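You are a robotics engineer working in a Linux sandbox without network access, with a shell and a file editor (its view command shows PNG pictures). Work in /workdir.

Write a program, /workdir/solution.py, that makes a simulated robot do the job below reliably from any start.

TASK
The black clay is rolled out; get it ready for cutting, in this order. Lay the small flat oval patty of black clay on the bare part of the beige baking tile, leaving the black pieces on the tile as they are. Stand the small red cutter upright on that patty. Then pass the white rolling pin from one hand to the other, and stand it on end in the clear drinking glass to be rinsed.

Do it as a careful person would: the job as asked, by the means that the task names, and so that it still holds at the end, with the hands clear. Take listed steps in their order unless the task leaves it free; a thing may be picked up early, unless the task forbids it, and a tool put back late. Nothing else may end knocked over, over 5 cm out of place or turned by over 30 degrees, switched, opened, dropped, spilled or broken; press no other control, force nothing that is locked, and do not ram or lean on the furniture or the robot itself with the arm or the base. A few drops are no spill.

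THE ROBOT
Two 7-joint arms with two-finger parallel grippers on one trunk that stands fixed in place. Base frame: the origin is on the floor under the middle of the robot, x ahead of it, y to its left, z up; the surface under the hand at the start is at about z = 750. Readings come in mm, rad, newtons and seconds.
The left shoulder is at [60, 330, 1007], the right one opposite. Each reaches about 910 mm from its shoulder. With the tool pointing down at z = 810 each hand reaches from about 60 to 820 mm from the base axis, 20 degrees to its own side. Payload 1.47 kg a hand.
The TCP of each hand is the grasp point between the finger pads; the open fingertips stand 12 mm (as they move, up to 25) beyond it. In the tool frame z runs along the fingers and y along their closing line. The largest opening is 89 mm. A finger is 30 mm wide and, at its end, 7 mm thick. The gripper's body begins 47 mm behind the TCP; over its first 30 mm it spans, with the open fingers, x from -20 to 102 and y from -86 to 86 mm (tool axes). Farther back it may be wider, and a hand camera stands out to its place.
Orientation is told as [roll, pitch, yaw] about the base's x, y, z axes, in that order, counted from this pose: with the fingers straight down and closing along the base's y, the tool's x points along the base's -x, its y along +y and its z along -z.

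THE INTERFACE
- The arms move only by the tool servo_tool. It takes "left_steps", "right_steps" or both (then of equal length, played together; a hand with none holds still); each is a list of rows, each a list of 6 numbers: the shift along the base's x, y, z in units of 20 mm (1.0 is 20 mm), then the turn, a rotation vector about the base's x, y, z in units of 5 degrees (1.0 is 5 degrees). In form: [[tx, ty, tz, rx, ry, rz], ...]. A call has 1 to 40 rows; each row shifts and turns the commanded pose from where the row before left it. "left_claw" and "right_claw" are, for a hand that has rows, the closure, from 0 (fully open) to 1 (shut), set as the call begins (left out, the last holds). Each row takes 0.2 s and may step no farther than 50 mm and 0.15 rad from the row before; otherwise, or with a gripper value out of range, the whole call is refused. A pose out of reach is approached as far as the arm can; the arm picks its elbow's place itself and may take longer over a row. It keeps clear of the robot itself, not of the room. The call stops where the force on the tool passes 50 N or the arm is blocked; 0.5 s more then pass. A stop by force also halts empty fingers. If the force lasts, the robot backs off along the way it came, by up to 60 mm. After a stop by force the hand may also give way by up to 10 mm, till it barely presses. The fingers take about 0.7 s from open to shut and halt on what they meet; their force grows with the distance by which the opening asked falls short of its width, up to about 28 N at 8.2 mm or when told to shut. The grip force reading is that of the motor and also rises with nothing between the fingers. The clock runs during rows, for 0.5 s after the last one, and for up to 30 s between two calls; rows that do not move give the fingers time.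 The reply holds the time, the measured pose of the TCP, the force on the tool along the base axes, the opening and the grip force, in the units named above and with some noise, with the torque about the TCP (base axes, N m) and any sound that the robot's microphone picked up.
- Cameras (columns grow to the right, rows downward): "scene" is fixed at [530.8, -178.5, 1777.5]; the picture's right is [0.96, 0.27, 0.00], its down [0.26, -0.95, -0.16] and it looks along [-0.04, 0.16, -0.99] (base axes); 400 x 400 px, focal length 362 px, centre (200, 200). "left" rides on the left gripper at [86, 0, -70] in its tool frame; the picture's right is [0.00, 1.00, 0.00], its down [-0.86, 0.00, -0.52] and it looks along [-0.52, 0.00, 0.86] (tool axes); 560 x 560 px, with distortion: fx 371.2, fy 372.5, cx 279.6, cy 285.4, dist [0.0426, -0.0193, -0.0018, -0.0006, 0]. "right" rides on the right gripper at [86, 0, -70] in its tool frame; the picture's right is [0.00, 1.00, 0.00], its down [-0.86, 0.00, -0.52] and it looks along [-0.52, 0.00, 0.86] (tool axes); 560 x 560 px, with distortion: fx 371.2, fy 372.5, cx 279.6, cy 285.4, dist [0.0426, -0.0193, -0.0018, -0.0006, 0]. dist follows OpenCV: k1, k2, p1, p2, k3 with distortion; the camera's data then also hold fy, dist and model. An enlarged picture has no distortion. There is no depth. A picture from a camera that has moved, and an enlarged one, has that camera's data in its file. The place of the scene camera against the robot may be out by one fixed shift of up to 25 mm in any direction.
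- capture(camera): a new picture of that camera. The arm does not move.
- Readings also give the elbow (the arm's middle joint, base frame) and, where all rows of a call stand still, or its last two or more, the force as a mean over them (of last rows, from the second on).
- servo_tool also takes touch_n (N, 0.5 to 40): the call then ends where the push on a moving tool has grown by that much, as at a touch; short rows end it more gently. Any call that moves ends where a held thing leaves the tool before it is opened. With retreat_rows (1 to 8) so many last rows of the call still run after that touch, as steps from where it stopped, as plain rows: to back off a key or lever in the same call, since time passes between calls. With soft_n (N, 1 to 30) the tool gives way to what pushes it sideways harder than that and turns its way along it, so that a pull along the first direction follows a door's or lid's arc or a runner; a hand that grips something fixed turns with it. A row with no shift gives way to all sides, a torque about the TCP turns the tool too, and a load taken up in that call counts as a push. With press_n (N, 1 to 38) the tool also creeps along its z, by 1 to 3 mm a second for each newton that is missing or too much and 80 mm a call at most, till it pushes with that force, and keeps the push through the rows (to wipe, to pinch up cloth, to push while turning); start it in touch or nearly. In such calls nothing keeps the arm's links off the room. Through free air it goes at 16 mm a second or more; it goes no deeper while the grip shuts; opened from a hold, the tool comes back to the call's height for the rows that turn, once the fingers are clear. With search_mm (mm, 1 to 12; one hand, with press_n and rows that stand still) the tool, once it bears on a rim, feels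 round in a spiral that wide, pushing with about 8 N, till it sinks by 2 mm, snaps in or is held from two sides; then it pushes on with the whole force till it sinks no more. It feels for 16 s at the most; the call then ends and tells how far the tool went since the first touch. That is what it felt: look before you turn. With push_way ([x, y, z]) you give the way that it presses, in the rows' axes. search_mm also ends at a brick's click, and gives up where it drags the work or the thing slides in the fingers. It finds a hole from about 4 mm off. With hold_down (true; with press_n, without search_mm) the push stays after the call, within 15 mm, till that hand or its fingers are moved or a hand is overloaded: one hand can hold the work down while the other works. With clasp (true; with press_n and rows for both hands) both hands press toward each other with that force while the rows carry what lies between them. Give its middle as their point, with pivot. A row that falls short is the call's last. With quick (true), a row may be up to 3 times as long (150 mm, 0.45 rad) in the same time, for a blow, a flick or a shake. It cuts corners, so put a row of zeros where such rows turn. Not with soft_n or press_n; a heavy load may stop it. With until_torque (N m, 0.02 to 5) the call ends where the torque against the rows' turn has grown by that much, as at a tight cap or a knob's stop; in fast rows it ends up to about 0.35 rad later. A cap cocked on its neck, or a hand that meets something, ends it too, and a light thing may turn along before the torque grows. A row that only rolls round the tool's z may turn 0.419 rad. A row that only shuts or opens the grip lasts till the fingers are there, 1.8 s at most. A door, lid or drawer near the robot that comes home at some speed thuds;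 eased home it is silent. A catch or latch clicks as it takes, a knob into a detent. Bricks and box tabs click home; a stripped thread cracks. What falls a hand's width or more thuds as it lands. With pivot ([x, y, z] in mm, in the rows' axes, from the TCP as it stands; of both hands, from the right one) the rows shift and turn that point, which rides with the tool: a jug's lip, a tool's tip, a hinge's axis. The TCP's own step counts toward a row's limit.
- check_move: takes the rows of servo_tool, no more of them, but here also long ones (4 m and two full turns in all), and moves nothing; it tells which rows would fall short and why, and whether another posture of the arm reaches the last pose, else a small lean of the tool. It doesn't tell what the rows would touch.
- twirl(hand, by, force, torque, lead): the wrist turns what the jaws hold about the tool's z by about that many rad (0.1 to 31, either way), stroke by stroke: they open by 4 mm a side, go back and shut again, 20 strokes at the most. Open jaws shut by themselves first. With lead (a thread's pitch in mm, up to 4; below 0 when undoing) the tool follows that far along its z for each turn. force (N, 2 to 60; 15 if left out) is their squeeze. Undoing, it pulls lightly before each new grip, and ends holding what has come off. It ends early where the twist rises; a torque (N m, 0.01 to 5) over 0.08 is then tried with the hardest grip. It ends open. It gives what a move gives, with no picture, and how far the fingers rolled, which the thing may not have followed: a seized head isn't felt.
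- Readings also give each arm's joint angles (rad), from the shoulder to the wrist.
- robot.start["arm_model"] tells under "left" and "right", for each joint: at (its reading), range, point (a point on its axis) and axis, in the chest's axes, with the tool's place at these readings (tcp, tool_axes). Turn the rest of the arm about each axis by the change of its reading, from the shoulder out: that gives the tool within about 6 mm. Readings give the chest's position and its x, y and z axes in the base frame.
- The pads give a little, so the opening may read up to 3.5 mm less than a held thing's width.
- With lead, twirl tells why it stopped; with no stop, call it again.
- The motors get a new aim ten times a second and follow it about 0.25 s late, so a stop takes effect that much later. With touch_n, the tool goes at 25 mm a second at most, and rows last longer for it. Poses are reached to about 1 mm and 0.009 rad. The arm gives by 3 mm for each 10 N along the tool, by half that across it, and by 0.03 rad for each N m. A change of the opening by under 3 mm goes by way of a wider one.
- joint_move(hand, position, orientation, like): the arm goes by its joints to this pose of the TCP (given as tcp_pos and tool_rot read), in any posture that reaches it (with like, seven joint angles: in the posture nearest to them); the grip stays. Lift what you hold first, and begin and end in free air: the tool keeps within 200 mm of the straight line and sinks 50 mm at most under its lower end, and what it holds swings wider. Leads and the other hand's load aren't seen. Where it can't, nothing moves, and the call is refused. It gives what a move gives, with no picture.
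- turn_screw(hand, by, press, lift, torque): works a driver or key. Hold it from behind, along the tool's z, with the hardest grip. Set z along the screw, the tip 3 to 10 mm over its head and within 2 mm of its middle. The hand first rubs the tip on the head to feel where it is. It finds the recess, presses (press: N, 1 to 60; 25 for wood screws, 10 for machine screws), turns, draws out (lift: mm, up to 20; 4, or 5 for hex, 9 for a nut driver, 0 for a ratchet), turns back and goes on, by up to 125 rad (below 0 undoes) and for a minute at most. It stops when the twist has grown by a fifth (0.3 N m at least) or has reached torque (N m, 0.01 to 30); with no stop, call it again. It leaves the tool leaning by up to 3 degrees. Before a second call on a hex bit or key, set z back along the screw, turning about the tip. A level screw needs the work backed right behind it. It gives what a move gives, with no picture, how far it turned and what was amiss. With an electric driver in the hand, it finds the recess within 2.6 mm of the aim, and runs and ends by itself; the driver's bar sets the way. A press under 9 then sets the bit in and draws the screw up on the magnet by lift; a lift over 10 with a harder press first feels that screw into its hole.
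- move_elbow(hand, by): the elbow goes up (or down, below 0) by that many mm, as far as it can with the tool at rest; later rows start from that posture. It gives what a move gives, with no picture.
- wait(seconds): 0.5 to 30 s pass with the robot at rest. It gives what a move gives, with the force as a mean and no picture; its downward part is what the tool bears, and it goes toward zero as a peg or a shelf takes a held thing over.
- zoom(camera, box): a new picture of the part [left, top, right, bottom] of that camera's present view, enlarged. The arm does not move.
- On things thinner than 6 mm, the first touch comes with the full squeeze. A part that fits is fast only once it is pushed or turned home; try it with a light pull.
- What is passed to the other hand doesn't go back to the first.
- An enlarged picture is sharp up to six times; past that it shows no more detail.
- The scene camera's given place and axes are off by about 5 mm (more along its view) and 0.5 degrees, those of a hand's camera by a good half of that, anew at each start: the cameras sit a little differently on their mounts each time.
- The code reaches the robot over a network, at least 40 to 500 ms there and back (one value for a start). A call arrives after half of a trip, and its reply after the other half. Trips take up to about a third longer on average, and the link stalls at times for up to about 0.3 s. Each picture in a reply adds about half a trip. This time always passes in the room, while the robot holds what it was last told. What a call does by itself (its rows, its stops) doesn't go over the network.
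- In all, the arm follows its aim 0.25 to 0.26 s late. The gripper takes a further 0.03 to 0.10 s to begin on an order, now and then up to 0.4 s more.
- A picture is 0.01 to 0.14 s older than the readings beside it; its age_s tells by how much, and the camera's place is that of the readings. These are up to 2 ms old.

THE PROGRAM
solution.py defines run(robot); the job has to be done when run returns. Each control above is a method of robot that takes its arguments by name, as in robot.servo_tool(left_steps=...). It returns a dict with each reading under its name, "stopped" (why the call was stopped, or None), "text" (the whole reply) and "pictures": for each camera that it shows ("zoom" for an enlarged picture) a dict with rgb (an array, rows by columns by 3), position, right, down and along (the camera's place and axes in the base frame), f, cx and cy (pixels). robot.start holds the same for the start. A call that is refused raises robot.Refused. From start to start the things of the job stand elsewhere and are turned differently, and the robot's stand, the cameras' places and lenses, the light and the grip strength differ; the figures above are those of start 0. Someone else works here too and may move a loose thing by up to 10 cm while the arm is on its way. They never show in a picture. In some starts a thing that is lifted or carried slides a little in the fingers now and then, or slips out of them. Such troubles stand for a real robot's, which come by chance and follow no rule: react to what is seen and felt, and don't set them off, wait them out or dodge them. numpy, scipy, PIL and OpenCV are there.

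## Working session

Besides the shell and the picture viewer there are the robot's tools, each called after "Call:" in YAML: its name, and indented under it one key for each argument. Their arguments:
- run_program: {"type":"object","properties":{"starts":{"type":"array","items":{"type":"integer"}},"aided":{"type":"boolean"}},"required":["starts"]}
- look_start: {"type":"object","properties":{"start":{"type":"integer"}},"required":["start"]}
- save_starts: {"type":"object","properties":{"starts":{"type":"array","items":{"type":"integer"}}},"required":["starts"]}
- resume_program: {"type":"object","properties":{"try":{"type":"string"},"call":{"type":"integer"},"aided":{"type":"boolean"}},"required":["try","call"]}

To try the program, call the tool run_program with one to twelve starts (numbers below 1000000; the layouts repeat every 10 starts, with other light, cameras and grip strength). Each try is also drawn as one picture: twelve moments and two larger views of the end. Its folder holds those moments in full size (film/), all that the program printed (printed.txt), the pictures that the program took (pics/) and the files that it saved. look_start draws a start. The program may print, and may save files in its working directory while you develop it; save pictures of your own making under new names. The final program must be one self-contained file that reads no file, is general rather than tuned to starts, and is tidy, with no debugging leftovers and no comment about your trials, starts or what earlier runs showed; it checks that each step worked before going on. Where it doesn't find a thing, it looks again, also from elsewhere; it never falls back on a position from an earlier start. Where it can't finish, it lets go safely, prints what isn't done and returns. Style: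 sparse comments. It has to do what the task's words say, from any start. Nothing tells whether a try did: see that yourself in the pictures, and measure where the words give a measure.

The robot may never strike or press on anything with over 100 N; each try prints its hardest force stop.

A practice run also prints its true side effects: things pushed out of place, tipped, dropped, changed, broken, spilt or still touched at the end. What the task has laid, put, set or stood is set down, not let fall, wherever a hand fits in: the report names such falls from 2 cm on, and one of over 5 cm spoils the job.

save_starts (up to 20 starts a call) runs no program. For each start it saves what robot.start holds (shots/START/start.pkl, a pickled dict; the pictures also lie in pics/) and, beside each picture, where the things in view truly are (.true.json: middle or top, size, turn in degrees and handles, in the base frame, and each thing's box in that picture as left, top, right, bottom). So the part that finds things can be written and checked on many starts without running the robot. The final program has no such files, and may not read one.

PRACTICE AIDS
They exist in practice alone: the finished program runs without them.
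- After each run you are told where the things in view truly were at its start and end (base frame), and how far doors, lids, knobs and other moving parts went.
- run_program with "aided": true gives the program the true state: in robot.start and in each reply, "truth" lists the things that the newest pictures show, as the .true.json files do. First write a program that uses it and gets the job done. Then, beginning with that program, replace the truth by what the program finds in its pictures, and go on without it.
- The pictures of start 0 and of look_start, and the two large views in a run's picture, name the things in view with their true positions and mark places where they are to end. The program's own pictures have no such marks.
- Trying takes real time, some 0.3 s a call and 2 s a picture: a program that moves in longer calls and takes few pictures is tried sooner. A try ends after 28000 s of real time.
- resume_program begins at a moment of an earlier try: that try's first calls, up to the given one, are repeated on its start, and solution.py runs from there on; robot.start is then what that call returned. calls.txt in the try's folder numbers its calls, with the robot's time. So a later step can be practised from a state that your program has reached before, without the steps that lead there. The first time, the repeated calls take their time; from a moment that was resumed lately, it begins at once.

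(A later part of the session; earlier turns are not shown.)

```bash
cd /workdir; cat src/a_see.py
```

```text
"""Lay the clay patty on the tile, stand the red cutter on it, and put the rolling pin in the glass.

Lengths are in mm and angles in degrees. All places come from the two hand cameras.
"""
from collections import namedtuple

import cv2
import numpy as np
from scipy import ndimage
from scipy.optimize import least_squares
from scipy.spatial.transform import Rotation

# Sizes of the things.
TILE_HEIGHT = 6.0
PATTY_LENGTH, PATTY_WIDTH, PATTY_HEIGHT = 42.0, 19.5, 6.5
CUTTER_HEIGHT, CUTTER_RADIUS = 13.0, 6.75
PIN_LENGTH, PIN_RADIUS = 225.0, 14.0
GLASS_HEIGHT, GLASS_RADIUS, GLASS_FLOOR = 91.0, 38.5, 12.0

# The robot.
FULL_OPENING = 89.0
TOOL_DOWN = np.diag([-1.0, 1.0, -1.0])
CAMERA = np.array([86.0, 0.0, -70.0])
CAMERA_AXES = np.array([[0, 1, 0], [-0.8565, 0, -0.5162], [-0.5162, 0, 0.8565]]).T
UP = np.array([0.0, 0.0, 1.0])

Thing = namedtuple('Thing', 'centre heading')
Patch = namedtuple('Patch', 'centre radius')
Blob = namedtuple('Blob', 'cells centre heading length width area')
Cutter = namedtuple('Cutter', 'centre axes misfit')


def turn(order, angles):
    return Rotation.from_euler(order, angles, degrees=True).as_matrix()


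def tool_axes(angles):
    """Yaw 180 has the camera on the far side; a negative tilt swings the fingers toward the camera's side."""
    return turn('ZY', [angles[0], -angles[1]]) @ TOOL_DOWN


def level(heading):
    return np.array([np.cos(np.radians(heading)), np.sin(np.radians(heading)), 0.0])


def heading_of(vector):
    return float(np.degrees(np.arctan2(vector[1], vector[0])))


def at_height(point, z):
    return np.array([point[0], point[1], z], float)


def apart(a, b):
    return float(np.hypot(a[0] - b[0], a[1] - b[1]))


def skew(a, b):
    """The angle between two undirected lines."""
    return abs((a - b + 90) % 180 - 90)


def fingertip(opening):
    return float(np.interp(opening, [0, 18, 31, 44, 62, 89], [24.8, 25.3, 25.1, 23.8, 20.5, 12.5]))


def blur(image, sigma):
    return cv2.GaussianBlur(np.float32(image), (0, 0), sigma)


def disc(diameter):
    size = int(diameter) | 1
    return cv2.getStructuringElement(cv2.MORPH_ELLIPSE, (size, size))


def shade(image):
    return np.log(image.mean(-1) + 12)


def warmth(image):
    return np.log((image[..., 0] + 12) / (image[..., 2] + 12))


def redness(image):
    r, g, b = np.moveaxis(np.log(image + 6), -1, 0)
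    return (r + 0.5 * b - 1.5 * g) * ((b - g < 0.3 * (r - g) + 0.08) & (b - g > -0.22 - 0.15 * (r - g)))


# ---------------------------------------------------------------- pictures

class View:
    """A hand camera's picture. Mount: the camera's error in shift and turn. Tint: the table's warmth in it."""

    def __init__(self, picture, tcp, opening, mount, tint):
        self.rgb = np.float32(picture['rgb'])
        self.lens = np.array([[picture['f'], 0, picture['cx'] - 0.5],
                              [0, picture.get('fy', picture['f']), picture['cy'] - 0.5], [0, 0, 1]])
        self.dist = np.array(picture.get('dist', np.zeros(5)), float)
        self.tool = Rotation.from_matrix(
            np.array([picture['right'], picture['down'], picture['along']]).T @ CAMERA_AXES.T).as_matrix()
        self.tcp, self.opening, self.tint = np.array(tcp, float), opening, tint
        self.remount(mount)

    def remount(self, mount):
        self.pos = self.tcp + self.tool @ (CAMERA + CAMERA_AXES @ mount[:3])
        self.rot = self.tool @ CAMERA_AXES @ Rotation.from_rotvec(mount[3:]).as_matrix()

    def project(self, points):
        c = (points - self.pos) @ self.rot
        x, y = (np.clip(c[..., i] / np.maximum(c[..., 2], 1e-3), -1.2, 1.2) for i in (0, 1))
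        k1, k2, p1, p2, k3 = self.dist
        r2 = x * x + y * y
        gain = 1 + r2 * (k1 + r2 * (k2 + r2 * k3))
        bent = np.stack([x * gain + 2 * p1 * x * y + p2 * (r2 + 2 * x * x),
                         y * gain + 2 * p2 * x * y + p1 * (r2 + 2 * y * y)], -1)
        return bent * np.diag(self.lens)[:2] + self.lens[:2, 2]

    def on_plane(self, pixels, point, normal=UP):
        flat = cv2.undistortPoints(np.array(pixels, float).reshape(-1, 1, 2), self.lens, self.dist)[:, 0]
        rays = np.c_[flat, np.ones(len(flat))] @ self.rot.T
        return self.pos + rays * ((point - self.pos) @ normal / (rays @ normal))[:, None]

    def uncovered(self):
        """The pixels that the hand's own fingers leave free."""
        mask = np.zeros(self.rgb.shape[:2], np.uint8)
        mask[2:-2, 2:-2] = 1
        half, tip = self.opening / 2, fingertip(self.opening) + 2
        finger = ((half - 2, tip), (half + 11, tip), (half - 2, -40), (half + 22, -40))
        link = ((half + 3, tip - 40), (half + 22, tip - 40), (half + 32, -44), (max(half - 22, 0), -44))
        for outline in (finger, link):
            for side in (-1, 1):
                corners = np.array([(x, side * y, z) for x in (-18, 18) for y, z in outline])
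                pixels = self.project(self.tcp + corners @ self.tool.T)
                cv2.fillConvexPoly(mask, cv2.convexHull(np.int32(pixels)), 0)
        return mask

    def sample(self, points):
        """Colours at a 2-D array of points in space, and which of the points are in sight."""
        u, v = np.moveaxis(np.float32(self.project(points)), -1, 0)
        colours = cv2.remap(self.rgb, u, v, cv2.INTER_LINEAR, borderMode=cv2.BORDER_REPLICATE)
        return colours, cv2.remap(self.uncovered(), u, v, cv2.INTER_NEAREST) > 0


class Grid:
    """A level square of points. From row to row they advance along the heading."""

    def __init__(self, centre, half, step, heading=0.0):
        self.centre, self.step, self.axes = np.array(centre, float), step, np.array([level(heading), level(heading + 90)])
        self.middle = int(half / step)
        self.points = self.place(np.moveaxis(np.indices((2 * self.middle + 1,) * 2), 0, -1))

    def place(self, cells):
        return self.centre + (np.array(cells, float) - self.middle) * self.step @ self.axes

    def peak(self, score):
        cell = np.unravel_index(np.argmax(score), score.shape)
        return self.place(cell), float(score[cell])


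def table_pixels(image, seen):
    """The pixels of the commonest bright colour."""
    logs = np.log(image + 12)
    green = logs[..., 1] - (logs[..., 0] + logs[..., 2]) / 2
    light, warm = shade(image), warmth(image)
    mask = seen & (light > np.percentile(light[seen], 70) - 0.6)
    return mask & (np.abs(warm - np.median(warm[mask])) < 0.2) & (np.abs(green - np.median(green[mask])) < 0.06)


def calibrate(views, centre, height_known):
    """The mount error and the table height with which the table's grain coincides in all views."""
    state = np.r_[np.zeros(6), centre[2]]
    spread = np.array([3, 3, 3, 0.005, 0.005, 0.005, 1e-4 if height_known else 10])
    for step, sigma in [(2, 3)] * 4 + [(2, 1.5)] * 4 + [(1, 2)] * 3 + [(1, 1.2)] * 6:
        grid = Grid(at_height(centre, state[6]), 210, step)
        grains, masks, shifts = [], [], []
        for view in views:
            view.remount(state[:6])
            image, seen = view.sample(grid.points)
            grain = blur(shade(image), sigma) - blur(shade(image), 2.5 * sigma)
            grains.append(grain / np.sqrt(blur(grain ** 2, 4 * sigma) + 0.004 ** 2))
            masks.append(ndimage.minimum_filter(table_pixels(blur(image, sigma), seen), int(4 * sigma) + 1))
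            rays = grid.points[::2, ::2] - view.pos
            moves = np.stack(np.broadcast_arrays(*view.rot.T, *[np.cross(a, rays) for a in view.rot.T], -UP), -2)
            shifts.append(moves[..., :2] - moves[..., 2:] * (rays[..., :2] / rays[..., 2:])[..., None, :])
        normal, pull = np.diag(spread ** -2.0), np.zeros(7)
        for i in range(len(views)):
            for j in range(i):
                diff = grains[i] - grains[j]
                weight = ((masks[i] & masks[j]) / (0.1 + blur(diff ** 2, 4 * sigma)) ** 2)[::2, ::2].ravel()
                slope = np.stack(np.gradient(grains[i] + grains[j]), -1)[::2, ::2] / (2 * step)
                jacobian = np.einsum('rcka,rca->rck', shifts[j] - shifts[i], slope).reshape(-1, 7)
                normal += (jacobian.T * weight) @ jacobian
                pull -= (jacobian.T * weight) @ diff[::2, ::2].ravel()
        state += np.linalg.solve(normal, pull)
    grained = masks[0] & masks[1] & (blur(grains[0] * grains[1], 5) > 0.4)
    tints = np.concatenate([warmth(view.sample(grid.points)[0])[grained & mask] for view, mask in zip(views, masks)])
    return state[:6], float(state[6]), float(np.median(tints))


# ---------------------------------------------------------------- finders

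def blobs(mask, seen, grid):
    """Cells, centre, heading, length, width and area of each blob that is wholly in sight."""
    labels, _ = ndimage.label(mask)
    cut = set(labels[~ndimage.binary_erosion(seen, iterations=2)].tolist())
    for label, cells in ndimage.value_indices(labels, ignore_value=0).items():
        if label not in cut and len(cells[0]) > 12:
            points = grid.place(np.transpose(cells))
            spread, axes = np.linalg.eigh(np.cov(points[:, :2].T))
            width, length = 4 * np.sqrt(np.abs(spread))
            yield Blob(cells, points.mean(0), heading_of(axes[:, 1]), length, width, len(points) * grid.step ** 2)


def find_patty(view, near, reach):
    """A black oval of the patty's size on a bright ground, sought at the height of near. The cutter may be on it."""
    grid = Grid(near, reach + 40, 0.4 if reach < 60 else 0.8)
    image, seen = view.sample(grid.points)
    light, red = blur(shade(image), 0.8), redness(image) > 0.33
    size = int(30 / grid.step) | 1
    ground = cv2.morphologyEx(light, cv2.MORPH_CLOSE, np.ones((size, size), np.uint8))
    dark = ndimage.binary_fill_holes(seen & ((light < ground - 0.55) | red))
    dark = cv2.morphologyEx(np.uint8(dark), cv2.MORPH_OPEN, disc(8 / grid.step))
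    found = []
    for blob in blobs(dark, seen, grid):
        if 35 < blob.length < 54 and 15 < blob.width < 28 and blob.length > 1.5 * blob.width:
            local = (grid.points - blob.centre) @ turn('z', blob.heading)
            oval = np.hypot(2 * local[..., 0] / blob.length, 2 * local[..., 1] / blob.width)
            inside, around = (oval < 0.8) & ~red, (oval > 1.2) & (oval < 1.5) & seen
            if inside.any() and around.any():
                contrast = np.percentile(light[around], 25) - np.percentile(light[inside], 70)
                grey = np.ptp(np.log(image[inside].mean(0) + 12)) < 0.3
                if grey and contrast > 0.4 and (oval[blob.cells] < 1.05).mean() > 0.94:
                    found.append((contrast - 0.04 * abs(blob.length - PATTY_LENGTH), Thing(blob.centre, blob.heading)))
    return max(found, key=lambda f: f[0])[1] if found else None


def find_bare_tile(view, near, reach, patty=None):
    """The widest plain pale circle that has black pieces beside it. A patty that lies in it is overlooked."""
    grid = Grid(near, reach + 80, 1.0)
    image, seen = view.sample(grid.points)
    image = cv2.medianBlur(image, 5)
    light = blur(shade(image), 1)
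    plain = (np.hypot(*np.gradient(light)) < 0.025) & (warmth(blur(image, 2)) < view.tint - 0.1)
    plain &= seen & (light > np.percentile(light[seen], 80) - 0.5)
    if patty is not None:
        local = (grid.points - patty.centre) @ turn('z', patty.heading)
        plain |= np.hypot(local[..., 0] / (PATTY_LENGTH / 2 + 10), local[..., 1] / (PATTY_WIDTH / 2 + 11)) < 1
    specks, _ = ndimage.label(~plain)
    plain |= (np.bincount(specks.ravel()) < 50)[specks]
    room = ndimage.distance_transform_edt(np.pad(plain, 1))[1:-1, 1:-1]
    black = seen & (cv2.morphologyEx(light, cv2.MORPH_BLACKHAT, np.ones((21, 21), np.uint8)) > 0.6)
    room *= cv2.boxFilter(np.float32(black), -1, (151, 151), normalize=False) > 400
    spot, radius = grid.peak(blur(room, 4))
    return Patch(spot, radius) if radius > 30 else None


def find_red_spot(view, near, reach):
    """The red blob of the cutter's size."""
    grid = Grid(near, reach + 30, 0.6)
    image, seen = view.sample(grid.points)
    red = cv2.morphologyEx(np.uint8(redness(image) > 0.28), cv2.MORPH_CLOSE, disc(5))
    found = [b for b in blobs(ndimage.binary_fill_holes(red), seen, grid)
             if 55 < b.area < 360 and b.length < 30 and b.width > 6]
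    return min(found, key=lambda b: abs(b.area - 160), default=None)


ROUND = np.array([level(a)[:2] for a in np.arange(0, 360, 7.5)])


def cutter_parts():
    """Flange, tapered tube and the two ears, each a convex set of points about the cutter's middle."""
    def rings(*pairs):
        return np.vstack([np.c_[radius * ROUND, np.full(len(ROUND), z)] for z, radius in pairs])
    ear = np.array([(x, side * y, z) for x, y in ((5.5, 1.6), (9.1, 1.1)) for side in (-1, 1) for z in (4.9, 6.5)])
    return [rings((6.5, CUTTER_RADIUS), (4.8, CUTTER_RADIUS)), rings((4.8, 5.9), (-3.8, 5.5), (-6.5, 4.5)),
            ear, ear * [-1, -1, 1]]


CUTTER_PARTS = cutter_parts()


def red_outline(view):
    red = ndimage.binary_fill_holes(blur(np.clip(redness(blur(view.rgb, 0.6)), 0, 0.7), 1.2) > 0.37)
    red = cv2.morphologyEx(np.uint8(red), cv2.MORPH_OPEN, np.ones((5, 5), np.uint8))
    outlines = cv2.findContours(red, cv2.RETR_EXTERNAL, cv2.CHAIN_APPROX_NONE)[0]
    best = max(outlines, key=cv2.contourArea, default=None)
    if best is None or cv2.contourArea(best) < 3000:
        return None
    return np.array(best[::max(1, len(best) // 200), 0], float)


def fit_cutter(sightings, centre, axes, spread):
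    """Fit the cutter's silhouette to (view, outline) pairs. Spread: of the guess, in shift and in turn about its axes."""
    def pose(x):
        return centre + x[:3], axes @ Rotation.from_rotvec(x[3:], degrees=True).as_matrix()

    def gaps(x):
        middle, rot = pose(x)
        out = []
        for view, outline in sightings:
            reach = outline @ ROUND.T
            beyond = [(reach - (view.project(middle + part @ rot.T) @ ROUND.T).max(0)).max(1) for part in CUTTER_PARTS]
            out.append(np.min(beyond, 0) * ((centre - view.pos) @ view.rot[:, 2]) / view.lens[0, 0])
        return np.concatenate(out)

    def residuals(x):
        gap = gaps(x)
        return np.r_[gap / (1 + (gap / 0.15) ** 2) ** 0.25, 0.3 * x / spread]

    fit = least_squares(residuals, np.zeros(6), x_scale=[1, 1, 1, 10, 10, 10], max_nfev=25, ftol=1e-4)
    return Cutter(*pose(fit.x), float(np.minimum(np.abs(gaps(fit.x)), 0.8).mean()))


def find_cutter(views, height):
    """The cutter's pose in enlarged pictures: standing, lying or upside down, with its middle near that height."""
    sightings = [(view, red_outline(view)) for view in views]
    if any(outline is None for _, outline in sightings):
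        return None
    centre = views[0].on_plane([sightings[0][1].mean(0)], height * UP)[0]
    rise = 10 if len(views) > 1 else 0.1

    def best_of(guesses, spread):
        return min((fit_cutter(sightings, centre, turn('ZYZ', g), np.r_[10, 10, rise, spread]) for g in guesses),
                   key=lambda c: c.misfit)

    best = best_of([(0, 0, spin) for spin in range(0, 180, 30)], [3, 3, 90])
    if best.misfit > 0.22:
        lying = best_of([(h, 90, spin) for h in range(0, 360, 45) for spin in (60, 120)], [20, 20, 60])
        inverted = best_of([(0, 180, spin) for spin in range(0, 180, 45)], [3, 3, 90])
        best = min(best, lying, inverted, key=lambda c: c.misfit)
    return best if best.misfit < 0.38 else None


def find_held_cutter(view, expected):
    """The cutter's pose between the fingers. The pads mirror its red, so the outline near them is left out."""
    outline = red_outline(view)
    if outline is None:
        return None
    ahead, across, along = view.tool.T
    spots = view.on_plane(outline, expected.centre - 3.5 * along, along)
    sideways, forward = (spots - view.tcp) @ across, (spots - spots.mean(0)) @ ahead
    outline = outline[np.abs(sideways) < np.where(forward > 3, 3.2, 5.2)]
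    if len(outline) < 25:
        return None
    spread = np.array([3, 3, 4, 8, 8, 30])
    best = min((fit_cutter([(view, outline)], expected.centre + shift * along, expected.axes, spread)
                for shift in (0, -3, 3)), key=lambda c: c.misfit)
    return best if best.misfit < 0.3 else None


def find_bar(view, centre, reach, headings, step):
    """The best level white bar of the pin's size, and the length of it that shows."""
    def across(image, size, shift=0):
        return np.roll(cv2.blur(image, (int(size / step) | 1, 3)), int(round(shift / step)), 1)

    best = None
    for heading in headings:
        grid = Grid(centre, reach + PIN_LENGTH / 2 + 10, step, heading)
        image, seen = view.sample(grid.points)
        white = np.clip((view.tint - warmth(image) - 0.08) / 0.27, 0, 1) * np.clip((image.mean(2) - 45) / 30, 0, 1)
        white, seen = np.float32(white * seen), np.float32(seen)
        flank = np.maximum(*[across(white, 6, side * (PIN_RADIUS + 5)) for side in (-1, 1)])
        core = np.minimum(*[across(white, 10, side * 6) for side in (-1, 1)])
        votes = np.minimum(core - 0.75 * flank - 0.22, 0.45) / 0.45 * (across(seen, 22) > 0.99)
        votes += 0.1 * (across(white, 27) - flank)
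        score = cv2.boxFilter(votes, -1, (1, int(PIN_LENGTH / step) | 1), normalize=False, borderType=cv2.BORDER_CONSTANT)
        away = np.linalg.norm(grid.points - centre, axis=-1)
        middle, shown = grid.peak(np.where(away <= reach, step * blur(score, 0.7) - 0.02 * away, -1e3))
        if best is None or shown > best[1]:
            best = Thing(middle, heading), shown
    return best


def find_pin(view, near, reach, heading=None):
    """The lying pin. With a heading it is only followed from there, and a part of it in sight will do."""
    if heading is None:
        pin, _ = find_bar(view, near, reach, range(0, 180, 5), 3.0)
    else:
        pin, _ = find_bar(view, near, reach, heading + np.arange(-12, 13, 3), 2.0)
    pin, shown = find_bar(view, pin.centre, 10, pin.heading + np.arange(-3, 3.1, 1), 1.0)
    return pin if shown > (120 if heading is None else 60) else None


def find_pin_top(view, pivot, length, leans):
    """The top of a pin that stands up from the pivot by about that length, its direction and its clearness."""
    sight = pivot + length * UP - view.pos
    side = level(heading_of(sight) + 90)
    slope = -sight[2] / np.hypot(*sight[:2])
    arc = np.radians(np.linspace(15, 165, 24))
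    shaft = np.linspace(-70, -12, 12)
    cap_height = 7 * slope + 7 * np.hypot(1, slope)
    outline = np.r_[np.c_[PIN_RADIUS * np.cos(arc), cap_height * np.sin(arc) - 7],
                    np.c_[np.full(12, PIN_RADIUS), shaft], np.c_[np.full(12, -PIN_RADIUS), shaft]]
    outward = np.r_[np.c_[np.cos(arc), np.sin(arc)], [(1, 0)] * 12, [(-1, 0)] * 12]
    spine = np.c_[np.zeros(12), shaft + 8]
    guesses = [(pivot + shift * side + rise * (UP * np.cos(lean) + side * np.sin(lean)), lean)
               for shift in (-3, 0, 3) for lean in np.radians(leans) for rise in length + np.arange(-48, 49, 1.5)]
    tops, lean = np.array([g[0] for g in guesses]), np.array([g[1] for g in guesses])[:, None]
    frames = np.stack([side * np.cos(lean) - UP * np.sin(lean), UP * np.cos(lean) + side * np.sin(lean)], 1)
    inner, outer, middle = (view.sample(tops[:, None] + points @ frames)[0]
                            for points in (outline - 2.5 * outward, outline + 2.5 * outward, spine))
    edge = np.minimum(np.linalg.norm(np.log((inner + 12) / (outer + 12)), axis=-1) / 0.3, 1)
    rough = np.minimum(np.abs(np.diff(np.log(middle + 12), axis=1)).max(-1) / 0.3, 1).mean(1)
    coloured = np.minimum(np.ptp(np.log(inner[:, :24] + 12), axis=-1) / 0.4, 1).mean(1)
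    score = edge.mean(1) - rough - 0.5 * coloured
    best = int(np.argmax(score))
    return tops[best], frames[best, 1], float(score[best])


def find_rim(view, near, reach, least=0.5):
    """The glass's rim, a thin dark ring at the height of near. Least: the share of it that has to show."""
    grid = Grid(near, reach + 55, 1.0)
    span = np.hypot(*(np.indices((101, 101)) - 50))
    rim, inner, outer = (np.float32(np.exp(-(span - GLASS_RADIUS - d) ** 2 / 2)) for d in (0, -5, 5))
    rim, inner, outer = rim / rim.sum(), inner / inner.sum(), outer / outer.sum()
    image, seen = view.sample(grid.points)
    line = cv2.morphologyEx(blur(shade(image), 0.7), cv2.MORPH_BLACKHAT, disc(9))
    seen = np.float32(ndimage.binary_erosion(seen, iterations=3))
    score = cv2.filter2D(np.minimum(line / 0.25, 1) * seen, -1, rim - (inner + outer) / 2)
    score /= np.maximum(cv2.filter2D(seen, -1, rim), 0.6)
    centre, share = grid.peak(score * (np.linalg.norm(grid.points - near, axis=-1) <= reach))
    return Patch(centre, GLASS_RADIUS) if share > least else None


def clutter(view, points):
    """For each point of the table's plane, whether something other than bare table shows there."""
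    image, seen = view.sample(points)
    logs = np.log(image + 12)
    warm, green = warmth(image) - view.tint, logs[..., 1] - (logs[..., 0] + logs[..., 2]) / 2
    odd = (warm < -0.14) | (warm > 0.35) | (np.abs(green - 0.02) > 0.09)
    return seen & (odd | (shade(image) < np.percentile(shade(view.rgb), 70) - 0.7))


def finger_room(view, point, yaw, opening):
    """The area of other things under the two fingers of a hand that comes down on that point of the table."""
    along, across = np.meshgrid(np.arange(-17, 17.1), np.r_[np.arange(0, 12), -np.arange(0, 12) - 0.01])
    across += np.copysign(opening / 2 - 0.5, across)
    return int(clutter(view, point + along[..., None] * level(yaw) + across[..., None] * level(yaw + 90)).sum())
```

```bash
cd /workdir; cat src/b_do.py
```

```text
# ---------------------------------------------------------------- hands

class Mishap(Exception):
    """A step went wrong; a new look and a new try may put it right."""


class Hand:
    def __init__(self, robot, side):
        self.robot, self.side = robot, side
        self.model = {key: np.array(value, float) for key, value in robot.start['arm_model'][side].items()}
        self.chest, self.chest_axes = np.array(robot.start['chest position']), np.array(robot.start['chest axes']).T
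        self.shoulder = self.chest + self.chest_axes @ self.model['point'][0]
        self.mount, self.tint = np.zeros(6), 0.0
        self.source = None  # where what the hand holds can be put back
        self.read(robot.start)
        self.adopt_pose()

    def read(self, reply):
        self.pos, self.opening = np.array(reply[self.side + '_tcp_pos']), reply[self.side + '_opening']
        self.rot = Rotation.from_euler('xyz', reply[self.side + '_tool_rot']).as_matrix() @ TOOL_DOWN
        return reply['stopped']

    def adopt_pose(self):
        m = self.rot @ TOOL_DOWN
        self.aim, self.aim_axes = self.pos, self.rot
        self.angles = np.array([np.degrees(np.arctan2(-m[0, 1], m[1, 1])) % 360, np.degrees(np.arctan2(m[2, 0], m[2, 2]))])

    def bearing(self, point):
        return heading_of(point - self.shoulder)

    def posture(self, point, angles):
        """Joint angles for a pose that keep the upper arm straight ahead, so that the elbow never swings outward."""
        model, goal = self.model, tool_axes(angles)
        guess = np.array([0, 0.2, np.radians(self.bearing(point)), 1.8, 0, 1.0,
                          np.radians(self.bearing(point) + 180 - angles[0])])

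        def error(joints):
            shift, rot = self.chest, self.chest_axes
            steps = Rotation.from_rotvec(model['axis'] * (joints - model['at'])[:, None]).as_matrix()
            for pivot, step in zip(model['point'], steps):
                shift, rot = shift + rot @ (pivot - step @ pivot), rot @ step
            twist = Rotation.from_matrix(rot @ model['tool_axes'].T @ goal.T).as_rotvec()
            return np.r_[shift + rot @ model['tcp'] - point, 200 * twist, 10 * joints[0], 0.5 * (joints - guess)]

        low, high = model['range'].T
        return least_squares(error, np.clip(guess, low + 0.05, high - 0.05), bounds=(low + 0.02, high - 0.02)).x

    def travel(self, point, angles):
        """Go through free air by the joints."""
        point, angles = np.array(point, float), np.array(angles, float)
        orientation = Rotation.from_matrix(tool_axes(angles) @ TOOL_DOWN).as_euler('xyz')
        try:
            stop = self.read(self.robot.joint_move(hand=self.side, position=point.tolist(), orientation=orientation.tolist(),
                                                   like=self.posture(point, angles).tolist()))
        except self.robot.Refused:
            self.move(point, angles)
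            return
        self.aim, self.angles, self.aim_axes = point, angles, tool_axes(angles)
        if stop:
            self.adopt_pose()
            raise Mishap(stop)

    def move(self, point, angles=None, step=30.0, opening=None, touch=None, rest=0):
        """Go in a straight line, by step mm a row. With touch (N), tell whether a touch ended the move."""
        point = np.array(point, float)
        angles = self.angles if angles is None else np.array(angles, float)
        count = max(1, np.linalg.norm(point - self.aim) / step, np.linalg.norm(angles - self.angles) / 7)
        count = min(int(np.ceil(count)), 40 - rest)
        rows, axes = [], self.aim_axes
        for i in range(1, count + 1):
            last, axes = axes, tool_axes(self.angles + (angles - self.angles) * i / count)
            twist = Rotation.from_matrix(axes @ last.T).as_rotvec(degrees=True)
            rows.append(np.r_[(point - self.aim) / count / 20, twist / 5].tolist())
        orders = {self.side + '_steps': rows + [[0.0] * 6] * rest}
        if opening is not None:
            orders[self.side + '_claw'] = 1 - opening / FULL_OPENING
        if touch is not None:
            orders['touch_n'] = touch
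        stop = self.read(self.robot.servo_tool(**orders))
        self.aim, self.angles, self.aim_axes = point, angles, axes
        if stop:
            self.adopt_pose()
            if touch is None or 'as much as' not in stop:
                raise Mishap(stop)
        return bool(stop)

    def shift(self, by, **how):
        return self.move(self.aim + by, **how)

    def home_in(self, point, within=0.45):
        """Take out what a move has left over."""
        for _ in range(4):
            self.move(self.aim + point - self.pos, step=4, rest=3)
            if np.linalg.norm(point - self.pos) < within:
                break

    def grip(self, opening):
        self.move(self.aim, opening=opening, rest=2)

    def rise_to(self, z):
        if self.pos[2] < z - 2:
            self.move(at_height(self.aim, z), step=15)

    def picture(self, reply, name):
        return View(reply['pictures'][name], self.pos, self.opening, self.mount, self.tint)

    def look(self):
        self.read(self.robot.wait(seconds=0.5))
        return self.picture(self.robot.capture(camera=self.side), self.side)

    def zoom(self, point):
        """The sharpest enlargement round a point."""
        self.read(self.robot.wait(seconds=0.5))
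        whole = self.robot.start['pictures'][self.side]
        c = ((point - self.pos) @ self.rot - CAMERA) @ CAMERA_AXES - self.mount[:3]
        size = whole['rgb'].shape[0]
        half = size // 12 + 1
        u, v = np.clip(c[:2] / c[2] * whole['f'] + [whole['cx'], whole['cy']], half, size - half).astype(int).tolist()
        return self.picture(self.robot.zoom(camera=self.side, box=[u - half, v - half, u + half, v + half]), 'zoom')

    def face(self, point, angles, distance):
        """Bring a point to the middle of the camera's picture."""
        self.travel(point - tool_axes(angles) @ (CAMERA + distance * CAMERA_AXES[:, 2]), angles)

    def view_of(self, point, angles, distance):
        self.face(point, angles, distance)
        return self.look()


def hand_yaw(heading):
    """The yaw along a line that keeps the camera on the far side."""
    return (heading - 85) % 180 + 85


# ---------------------------------------------------------------- the job

class Job:
    # Where each hand looks first: (x, y), (yaw, tilt), distance.
    RIGHT_SURVEY = [((520, -220), (180, -15), 430), ((520, -210), (250, -22), 330), ((570, -200), (180, -36), 300),
                    ((520, -220), (110, -5), 320), ((520, -210), (170, 0), 280)]
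    LEFT_SURVEY = [((720, 200), (150, -35), 420), ((690, 350), (180, -22), 450), ((690, 150), (230, -20), 420),
                   ((700, 150), (180, -20), 330)]
    RIGHT_REST, LEFT_REST = (470, -230, 1050), (480, 250, 1100)
    HANDOVER = np.array([566.0, 11.0])
    GIVER, TAKER = (60, 90), (150, -33)
    GRIP_BELOW_TOP = 26.0

    def __init__(self, robot):
        self.right, self.left = Hand(robot, 'right'), Hand(robot, 'left')
        self.table = 750.0
        self.places = {}

    def above(self, point, height):
        return at_height(point, self.table + height)

    # ---- finding things

    def survey(self):
        self.left.travel(self.LEFT_REST, (180, 0))
        self.right.travel(self.RIGHT_REST, (180, 0))
        views = self.calibrated_views(self.right, self.RIGHT_SURVEY)
        self.remember('tile', views, lambda v, near: find_bare_tile(v, self.above(near, TILE_HEIGHT), 260))
        self.remember('patty', views, lambda v, near: find_patty(v, self.above(near, 3), 320))
        self.remember('cutter', views, lambda v, near: find_red_spot(v, self.above(near, 9), 320))
        self.remember('pin', views, lambda v, near: find_pin(v, self.above(near, PIN_RADIUS), 260))
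        views = self.calibrated_views(self.left, self.LEFT_SURVEY)
        self.remember('glass', views, lambda v, near: find_rim(v, self.above(near, GLASS_HEIGHT), 300))
        self.left.travel(self.LEFT_REST, (180, 0))

    def calibrated_views(self, hand, plan):
        views = [hand.view_of(self.above(point, 0), angles, distance) for point, angles, distance in plan]
        mount, table, tint = calibrate(views, self.above(plan[0][0], 0), height_known=hand is self.left)
        if not (np.abs(mount[:3]).max() < 15 and np.abs(mount[3:]).max() < 0.03 and np.isfinite(tint)):
            raise Mishap('the pictures of the table do not fit together')
        hand.mount, hand.tint, self.table = mount, tint, table
        for view in views:
            view.remount(mount)
            view.tint = tint
        return views

    def remember(self, name, views, find):
        """Keep the place on which most views agree, or else the middle of the first view as a start for the search."""
        middle = views[0].on_plane([views[0].lens[:2, 2]], self.table * UP)[0]
        found = [thing.centre for thing in (find(view, middle) for view in views) if thing is not None]
        self.places[name] = max(found or [middle], key=lambda p: sum(apart(p, q) < 15 for q in found))

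    def search(self, hand, name, height, find, distance):
        """Look at a thing's last place, then from other sides and farther off, then round about."""
        last = self.places[name]
        stands = [((0, 0), (180, -10), distance), ((0, 0), (225, -10), distance + 80), ((0, 40), (150, -10), distance + 140)]
        stands += [(offset, (180, -15), distance + 100) for offset in ((0, 180), (180, 0), (180, 200), (0, -180), (-150, 0))]
        for offset, angles, far in stands:
            target = self.above(last[:2] + offset, height)
            target[:2] = np.clip(target[:2], (400, -310), (800, 150) if hand is self.right else (850, 400))
            view = hand.view_of(target, angles, far)
            thing = find(view, target, 0.7 * far)
            if thing is not None:
                self.places[name] = thing.centre
                return thing, view
        raise Mishap(f'the {name} was not found')

    def best_grasp(self, view, centre, choices):
        """Of (yaw, shift along it, opening, cost), the one with the least under the fingers: point, yaw and opening."""
        def price(choice):
            yaw, shift, opening, cost = choice
            return cost + finger_room(view, self.above(centre + shift * level(yaw), 4), yaw, opening)
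        yaw, shift, opening, _ = min(choices, key=price)
        return shift, hand_yaw(yaw) if shift == 0 else yaw, opening

    # ---- the patty

    def lay_patty(self):
        hand = self.right
        patty, view = self.search(hand, 'patty', 3, find_patty, 250)
        yaw = hand_yaw(patty.heading)
        choices = [(yaw, shift, opening, 8 * abs(shift) + 25 * (30 - opening)) for shift in (0, -6, 6) for opening in (30, 27)]
        choices.append((hand_yaw(yaw + 90), 0, 53, 450))
        shift, yaw, opening = self.best_grasp(view, patty.centre, choices)
        width = PATTY_LENGTH if opening > PATTY_LENGTH else PATTY_WIDTH

        hand.travel(self.above(patty.centre, 85), (yaw, 0))
        hand.grip(opening)
        for tips in (40, 14):
            hand.move(self.above(patty.centre + shift * level(yaw), fingertip(opening) + tips), step=10, touch=3)
            seen = find_patty(hand.look(), patty.centre, 25)
            if seen is None or apart(seen.centre, patty.centre) > 8 or skew(seen.heading, patty.heading) > 12:
                raise Mishap('the patty is not where it was')
            patty = seen
        grasp = patty.centre + shift * level(yaw)
        hand.home_in(at_height(grasp, hand.pos[2]), within=0.7)
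        low = self.table + fingertip(width) + 0.7
        if hand.shift((low - hand.pos[2]) * UP, step=1.2, touch=2.5, rest=2):
            hand.shift(0.7 * UP)
        if hand.pos[2] > low + TILE_HEIGHT + 2:
            raise Mishap('something is in the way of the fingers')
        hand.source = hand.pos, hand.angles
        hand.grip(width - 2.5)
        reach = hand.pos[2] - low
        hand.move(self.above(hand.aim, 62), step=8)

        spot = self.bare_spot_for(yaw)
        hand.move(self.above(spot + shift * level(yaw), 45), step=12)
        hand.shift((low + TILE_HEIGHT + 0.2 - hand.pos[2]) * UP, step=1.2, touch=2.5, rest=2)
        self.release(hand, width + 9)
        self.places['patty'] = spot

    def bare_spot_for(self, yaw):
        """Carry the patty up to the tile and see that the bare part is still there."""
        hand, spot = self.right, self.above(self.places['tile'], TILE_HEIGHT)
        hand.move(self.above(spot - 45 * level(yaw), 66), step=15)
        patch = find_bare_tile(hand.look(), spot, 20)
        if patch is None or apart(patch.centre, spot) + patch.radius > 70:
            hand.rise_to(self.table + 90)
            spot = self.search(hand, 'tile', TILE_HEIGHT, find_bare_tile, 250)[0].centre
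            hand.travel(self.above(spot, 85), (yaw, 0))
        return spot

    def release(self, hand, opening):
        hand.grip(opening)
        hand.source = None
        hand.shift(20 * UP, step=5)
        hand.rise_to(self.table + 85)

    def patty_on_tile(self):
        """The patty, if it lies wholly on the bare part of the tile."""
        hand, spot = self.right, self.above(self.places['tile'], TILE_HEIGHT)
        for angles, distance in (((180, -10), 220), ((150, -15), 290)):
            view = hand.view_of(spot, angles, distance)
            patty = find_patty(view, spot + 3 * UP, 55)
            patch = patty and find_bare_tile(view, spot, 30, patty)
            if patch and apart(patty.centre, patch.centre) + PATTY_LENGTH / 2 + 2 < patch.radius:
                self.places['patty'] = patty.centre
                return patty
        return None

    # ---- the cutter

    def measure_cutter(self, near):
        views = []
        for yaw in (225, 135):
            self.right.face(near, (yaw, -3), 185)
            views.append(self.right.zoom(near))
        return find_cutter(views, near[2])

    def stand_cutter(self):
        hand = self.right
        spot, view = self.search(hand, 'cutter', 9, find_red_spot, 250)
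        cutter = self.measure_cutter(spot.centre)
        if cutter is None:
            raise Mishap('the cutter could not be made out')
        if cutter.axes[2, 2] < 0.85:
            self.right_cutter(cutter, view)
            return
        held = self.pick_cutter(cutter, view)
        self.set_cutter(held)

    def right_cutter(self, cutter, view):
        raise Mishap('the cutter lies on its side')

    def pick_cutter(self, cutter, view):
        """Take the standing cutter by its flange, clear of the ears. Gives its pose in the tool's axes."""
        hand, ears = self.right, heading_of(cutter.axes[:, 0])
        choices = [(hand_yaw(ears + off), shift, opening, abs(off) + 6 * abs(shift + 4) + 20 * (24 - opening))
                   for off in (0, -10, 10, -20, 20, -28, 28) for shift in (-8, -4, 1, 6) for opening in (24, 20)]
        choices = [(yaw, shift, opening, cost + 0.3 * abs(yaw - 170)) for yaw, shift, opening, cost in choices]
        shift, yaw, opening = self.best_grasp(view, cutter.centre, choices)
        foot = cutter.centre[2] - CUTTER_HEIGHT / 2 - self.table
        foot = min((0, TILE_HEIGHT, TILE_HEIGHT + PATTY_HEIGHT, foot + 2.2), key=lambda h: abs(h - foot))
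        centre = self.above(cutter.centre, foot + CUTTER_HEIGHT / 2)
        hand.travel(self.above(centre + shift * level(yaw), 85), (yaw, 0))
        hand.grip(opening)
        for tips, step in ((foot + 22, 10), (foot + 5, 3)):
            if hand.move(self.above(centre + shift * level(yaw), fingertip(opening) + tips), step=step, touch=2.5):
                raise Mishap('something is in the way of the fingers')
            seen = find_cutter([hand.zoom(centre)], centre[2])
            if seen is None or apart(seen.centre, centre) > 5 or seen.axes[2, 2] < 0.85:
                raise Mishap('the cutter is not where it was')
            cutter, centre = seen, at_height(seen.centre, centre[2])
        hand.home_in(self.above(centre + shift * level(yaw), foot + fingertip(13) + 2.6))
        hand.grip(2 * CUTTER_RADIUS + 2)
        hand.source = hand.pos, hand.angles
        hand.grip(9)
        held = Cutter((centre - hand.pos) @ hand.rot * [1, 0, 1], hand.rot.T @ cutter.axes, 0)
        hand.move(self.above(hand.aim, 64), step=6)
        return held

    def cutter_in_hand(self, held):
        """Look whether the cutter has slid in the fingers; small differences are the camera's."""
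        hand = self.right
        view = hand.zoom(hand.pos + hand.rot @ held.centre)
        seen = 11 < hand.opening < 16 and find_held_cutter(
            view, Cutter(view.tcp + view.tool @ held.centre, view.tool @ held.axes, 0))
        if not seen:
            raise Mishap('the cutter is not between the fingers')
        centre, axes = (seen.centre - view.tcp) @ view.tool * [1, 0, 1], view.tool.T @ seen.axes
        change = centre - held.centre
        sight = (held.centre - CAMERA) / np.linalg.norm(held.centre - CAMERA)
        slid = np.linalg.norm(np.cross(change, sight)) > 0.6 or abs(change @ sight) > 2 or abs(axes[0, 2]) > 0.1
        return Cutter(centre, axes, 0) if slid else held

    def set_cutter(self, held):
        """Let the cutter go a hair above the patty: soft clay slides away from under anything that presses on it."""
        hand, patty = self.right, self.patty
        yaw = hand_yaw(patty.heading)
        hand.move(self.above(patty.centre - 30 * level(yaw), 66), (yaw, 0), step=15)
        patty = find_patty(hand.look(), patty.centre, 30)
        if patty is None:
            self.put_back(hand)
            raise Mishap('the patty is not where it was')
        top = self.above(patty.centre, TILE_HEIGHT + PATTY_HEIGHT)
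        tilt = 0.0
        for gap, step in ((16, 10), (5, 4), (1.7, 2)):
            held = self.cutter_in_hand(held)
            lean = np.degrees(np.arctan2(held.axes[0, 2], -held.axes[2, 2]))
            tilt = np.clip(lean, -20, 20) if abs(lean) > 5 else 0.0
            angles = (hand_yaw(patty.heading) if skew(patty.heading, yaw) > 12 else yaw, tilt)
            goal = top + (gap + CUTTER_HEIGHT / 2) * UP - tool_axes(angles) @ held.centre
            if gap > 2:
                hand.move(goal + hand.aim - hand.pos, angles, step=step, rest=2)
        hand.home_in(goal + 1.2 * UP, within=0.6)
        hand.move(at_height(hand.aim, hand.aim[2] + goal[2] - hand.pos[2]), angles, rest=3)
        self.release(hand, 21)
        self.places['cutter'] = top

    def cutter_on_patty(self):
        top = self.above(self.patty.centre, TILE_HEIGHT + PATTY_HEIGHT)
        spot = find_red_spot(self.right.look(), top + 9 * UP, 30)
        if spot is None or apart(spot.centre, top) > 25:
            return False
        cutter = self.measure_cutter(spot.centre)
        if cutter is None:
            return False
        along, across, height = (cutter.centre - top) @ turn('z', self.patty.heading)
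        return cutter.axes[2, 2] > 0.975 and abs(height - CUTTER_HEIGHT / 2) < 3 and np.hypot(along / 14, across / 5) < 1

    # ---- the rolling pin

    def pick_pin(self, hand):
        """Take the lying pin near its middle. Gives how far the middle is along the tool's x."""
        pin, view = self.search(hand, 'pin', PIN_RADIUS, find_pin, 340)
        yaw = hand_yaw(pin.heading)
        choices = [(yaw, shift, opening, 6 * abs(shift) + 15 * (46 - opening))
                   for shift in (0, -10, 10, -20, 20, -30) for opening in (46, 40)]
        shift, yaw, opening = self.best_grasp(view, pin.centre, choices)
        hand.travel(self.above(pin.centre + shift * level(yaw), 110), (yaw, 0))
        hand.grip(opening)
        hand.move(self.above(hand.aim, 66), step=15)
        seen = find_pin(hand.look(), pin.centre, 60, pin.heading)
        if seen is not None:
            along, across, _ = (seen.centre - pin.centre) @ turn('z', yaw)
        if seen is None or abs(along) > 28 or abs(across) > 8 or skew(seen.heading, pin.heading) > 5:
            raise Mishap('the rolling pin is not where it was')
        grasp = pin.centre + shift * level(yaw) + across * level(yaw + 90)
        hand.move(at_height(grasp, hand.aim[2]) + hand.aim - hand.pos)
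        hand.shift((self.table + fingertip(28) + 2.5 - hand.pos[2]) * UP, step=4, touch=3)
        if hand.pos[2] > self.table + fingertip(28) + 10:
            raise Mishap('something is in the way of the fingers')
        hand.source = hand.pos, hand.angles
        hand.grip(33)
        hand.grip(0)
        self.check_pin_held(hand)
        held = (at_height(pin.centre, self.table + PIN_RADIUS) - hand.pos) @ hand.rot * [1, 0, 1]
        hand.shift(30 * UP, step=6)
        self.check_pin_held(hand)
        return held

    @staticmethod
    def check_pin_held(hand):
        if not 22 < hand.opening < 32:
            raise Mishap('the rolling pin is not between the fingers')

    def pass_pin(self):
        giver, taker = self.right, self.left
        held = self.pick_pin(giver)
        giver.move(self.above(giver.aim, 140), step=15)
        middle = self.above(self.HANDOVER, 190)
        giver.move(self.above((520, -200), 180), (giver.angles[0] / 2 + self.GIVER[0] / 2, 20))
        giver.move(middle - tool_axes(self.GIVER) @ held, self.GIVER)
        self.check_pin_held(giver)

        taker.face(middle + 70 * UP, (self.TAKER[0], -62), 260)
        taker.grip(70)
        for _ in range(3):
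            pivot = giver.pos + giver.rot[:, 2] * held[2]
            top, axis, clearness = find_pin_top(taker.look(), pivot, PIN_LENGTH / 2 - held[0], np.arange(-24, 25, 1.5))
            lean = np.degrees(np.arcsin(axis @ level(self.GIVER[0])))
            if clearness < 0.45:
                raise Mishap('the top of the rolling pin was not found')
            if abs(lean) < 3.5:
                break
            giver.move(giver.aim, giver.angles - [0, lean], step=10)
        grasp, way = top - self.GRIP_BELOW_TOP * axis, tool_axes(self.TAKER)[:, 2]
        taker.travel(grasp - 100 * way + 10 * UP, self.TAKER)
        taker.move(grasp - 55 * way)
        if taker.move(grasp + taker.aim - taker.pos, step=5, touch=4):
            raise Mishap('the rolling pin is in the way of the fingers')
        taker.grip(36)
        taker.grip(0)
        self.check_pin_held(taker)
        giver.grip(75)
        giver.source, taker.source = None, (None, taker.angles)
        giver.shift(-90 * giver.rot[:, 2], step=15)
        giver.move(self.above((500, -170), 230), (90, 45))

    def stand_pin(self, tilt, drop):
        """Lower the upright pin, whose foot hangs by drop under the fingers, on to the floor of the glass."""
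        hand = self.left
        clear = GLASS_HEIGHT + drop + 32
        hand.move(self.above(hand.aim, clear), step=12)
        for _ in range(4):
            self.check_pin_held(hand)
            glass = self.above(self.places['glass'], GLASS_HEIGHT)
            bearing = hand.bearing(glass)
            hand.move(self.above(glass - 75 * level(bearing), clear), (180 + bearing, tilt), step=20)
            rim = find_rim(hand.look(), glass, 130)
            if rim is None:
                self.search_glass(clear)
                continue
            self.places['glass'] = rim.centre
            if apart(rim.centre, glass) > 40:
                continue
            hand.move(self.above(rim.centre, clear - 14), step=15, rest=2)
            again = find_rim(hand.look(), rim.centre, 12, least=0.25)
            if again is None or apart(again.centre, rim.centre) > 6:
                hand.move(self.above(hand.aim, clear))
                continue
            floor = self.table + GLASS_FLOOR + drop
            hand.shift(at_height(rim.centre - hand.pos, 0))
            touched = hand.move(at_height(hand.aim, floor + 22), step=5, touch=2.5)
            touched = touched or hand.move(at_height(hand.aim, floor - 22), step=1.5, touch=2)
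            if touched and hand.pos[2] < floor + 35:
                break
            hand.move(self.above(hand.aim, clear), step=12)
        else:
            raise Mishap('the rolling pin could not be brought into the glass')
        hand.grip(34)
        hand.grip(70)
        hand.source = None
        hand.shift(-90 * hand.rot[:, 2], step=10)

    def search_glass(self, clear):
        self.search(self.left, 'glass', GLASS_HEIGHT, find_rim, clear + 30)

    def pin_in_glass(self):
        hand = self.left
        glass = self.above(self.places['glass'], GLASS_HEIGHT)
        for off in (0, -25):
            view = hand.view_of(glass + 60 * UP, (180 + hand.bearing(glass) + off, -52), 330)
            rim = find_rim(view, glass, 40, least=0.35)
            if rim is not None:
                _, _, clearness = find_pin_top(view, self.above(rim.centre, GLASS_FLOOR), PIN_LENGTH, np.arange(-26, 27))
                if clearness > 0.55:
                    return True
        return False

    # ---- the whole

    def put_back(self, hand):
        """Set down what the hand still holds, open it and lift it clear."""
        if hand.source is not None and hand.source[0] is not None:
            point, angles = hand.source
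            hand.rise_to(self.table + 64)
            hand.move(at_height(point, max(hand.aim[2], self.table + 64)), angles, step=20)
            hand.move(at_height(point, point[2] + 25), step=15)
            hand.move(point, step=2, touch=2.5)
            hand.grip(hand.opening + 10)
        hand.source = None
        hand.rise_to(self.table + 85)

    def attempt(self, action, done, tries):
        for _ in range(tries):
            try:
                action()
                if done():
                    return True
            except (Mishap, self.right.robot.Refused) as trouble:
                print('Trying again:', trouble)
                for hand in (self.left, self.right):
                    self.put_back(hand)
        return False

    def check_patty(self):
        self.patty = self.patty_on_tile()
        return self.patty is not None

    def rinse_pin(self):
        self.pass_pin()
        self.stand_pin(self.TAKER[1], PIN_LENGTH - self.GRIP_BELOW_TOP)

    def work(self):
        steps = [('look over the table', self.survey, lambda: True, 2),
                 ('lay the patty on the tile', self.lay_patty, self.check_patty, 5),
                 ('stand the cutter on the patty', self.stand_cutter, lambda: self.check_patty() and self.cutter_on_patty(), 6),
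                 ('pass the rolling pin and stand it in the glass', self.rinse_pin, self.pin_in_glass, 4)]
        for i, (_, action, done, tries) in enumerate(steps):
            if not self.attempt(action, done, tries):
                print('Not done:', '; '.join(step[0] for step in steps[i:]))
                break
        else:
            print('Done.')
        self.left.travel(self.LEFT_REST, (180, 0))
        self.right.travel(self.RIGHT_REST, (180, 0))


def run(robot):
    Job(robot).work()
```

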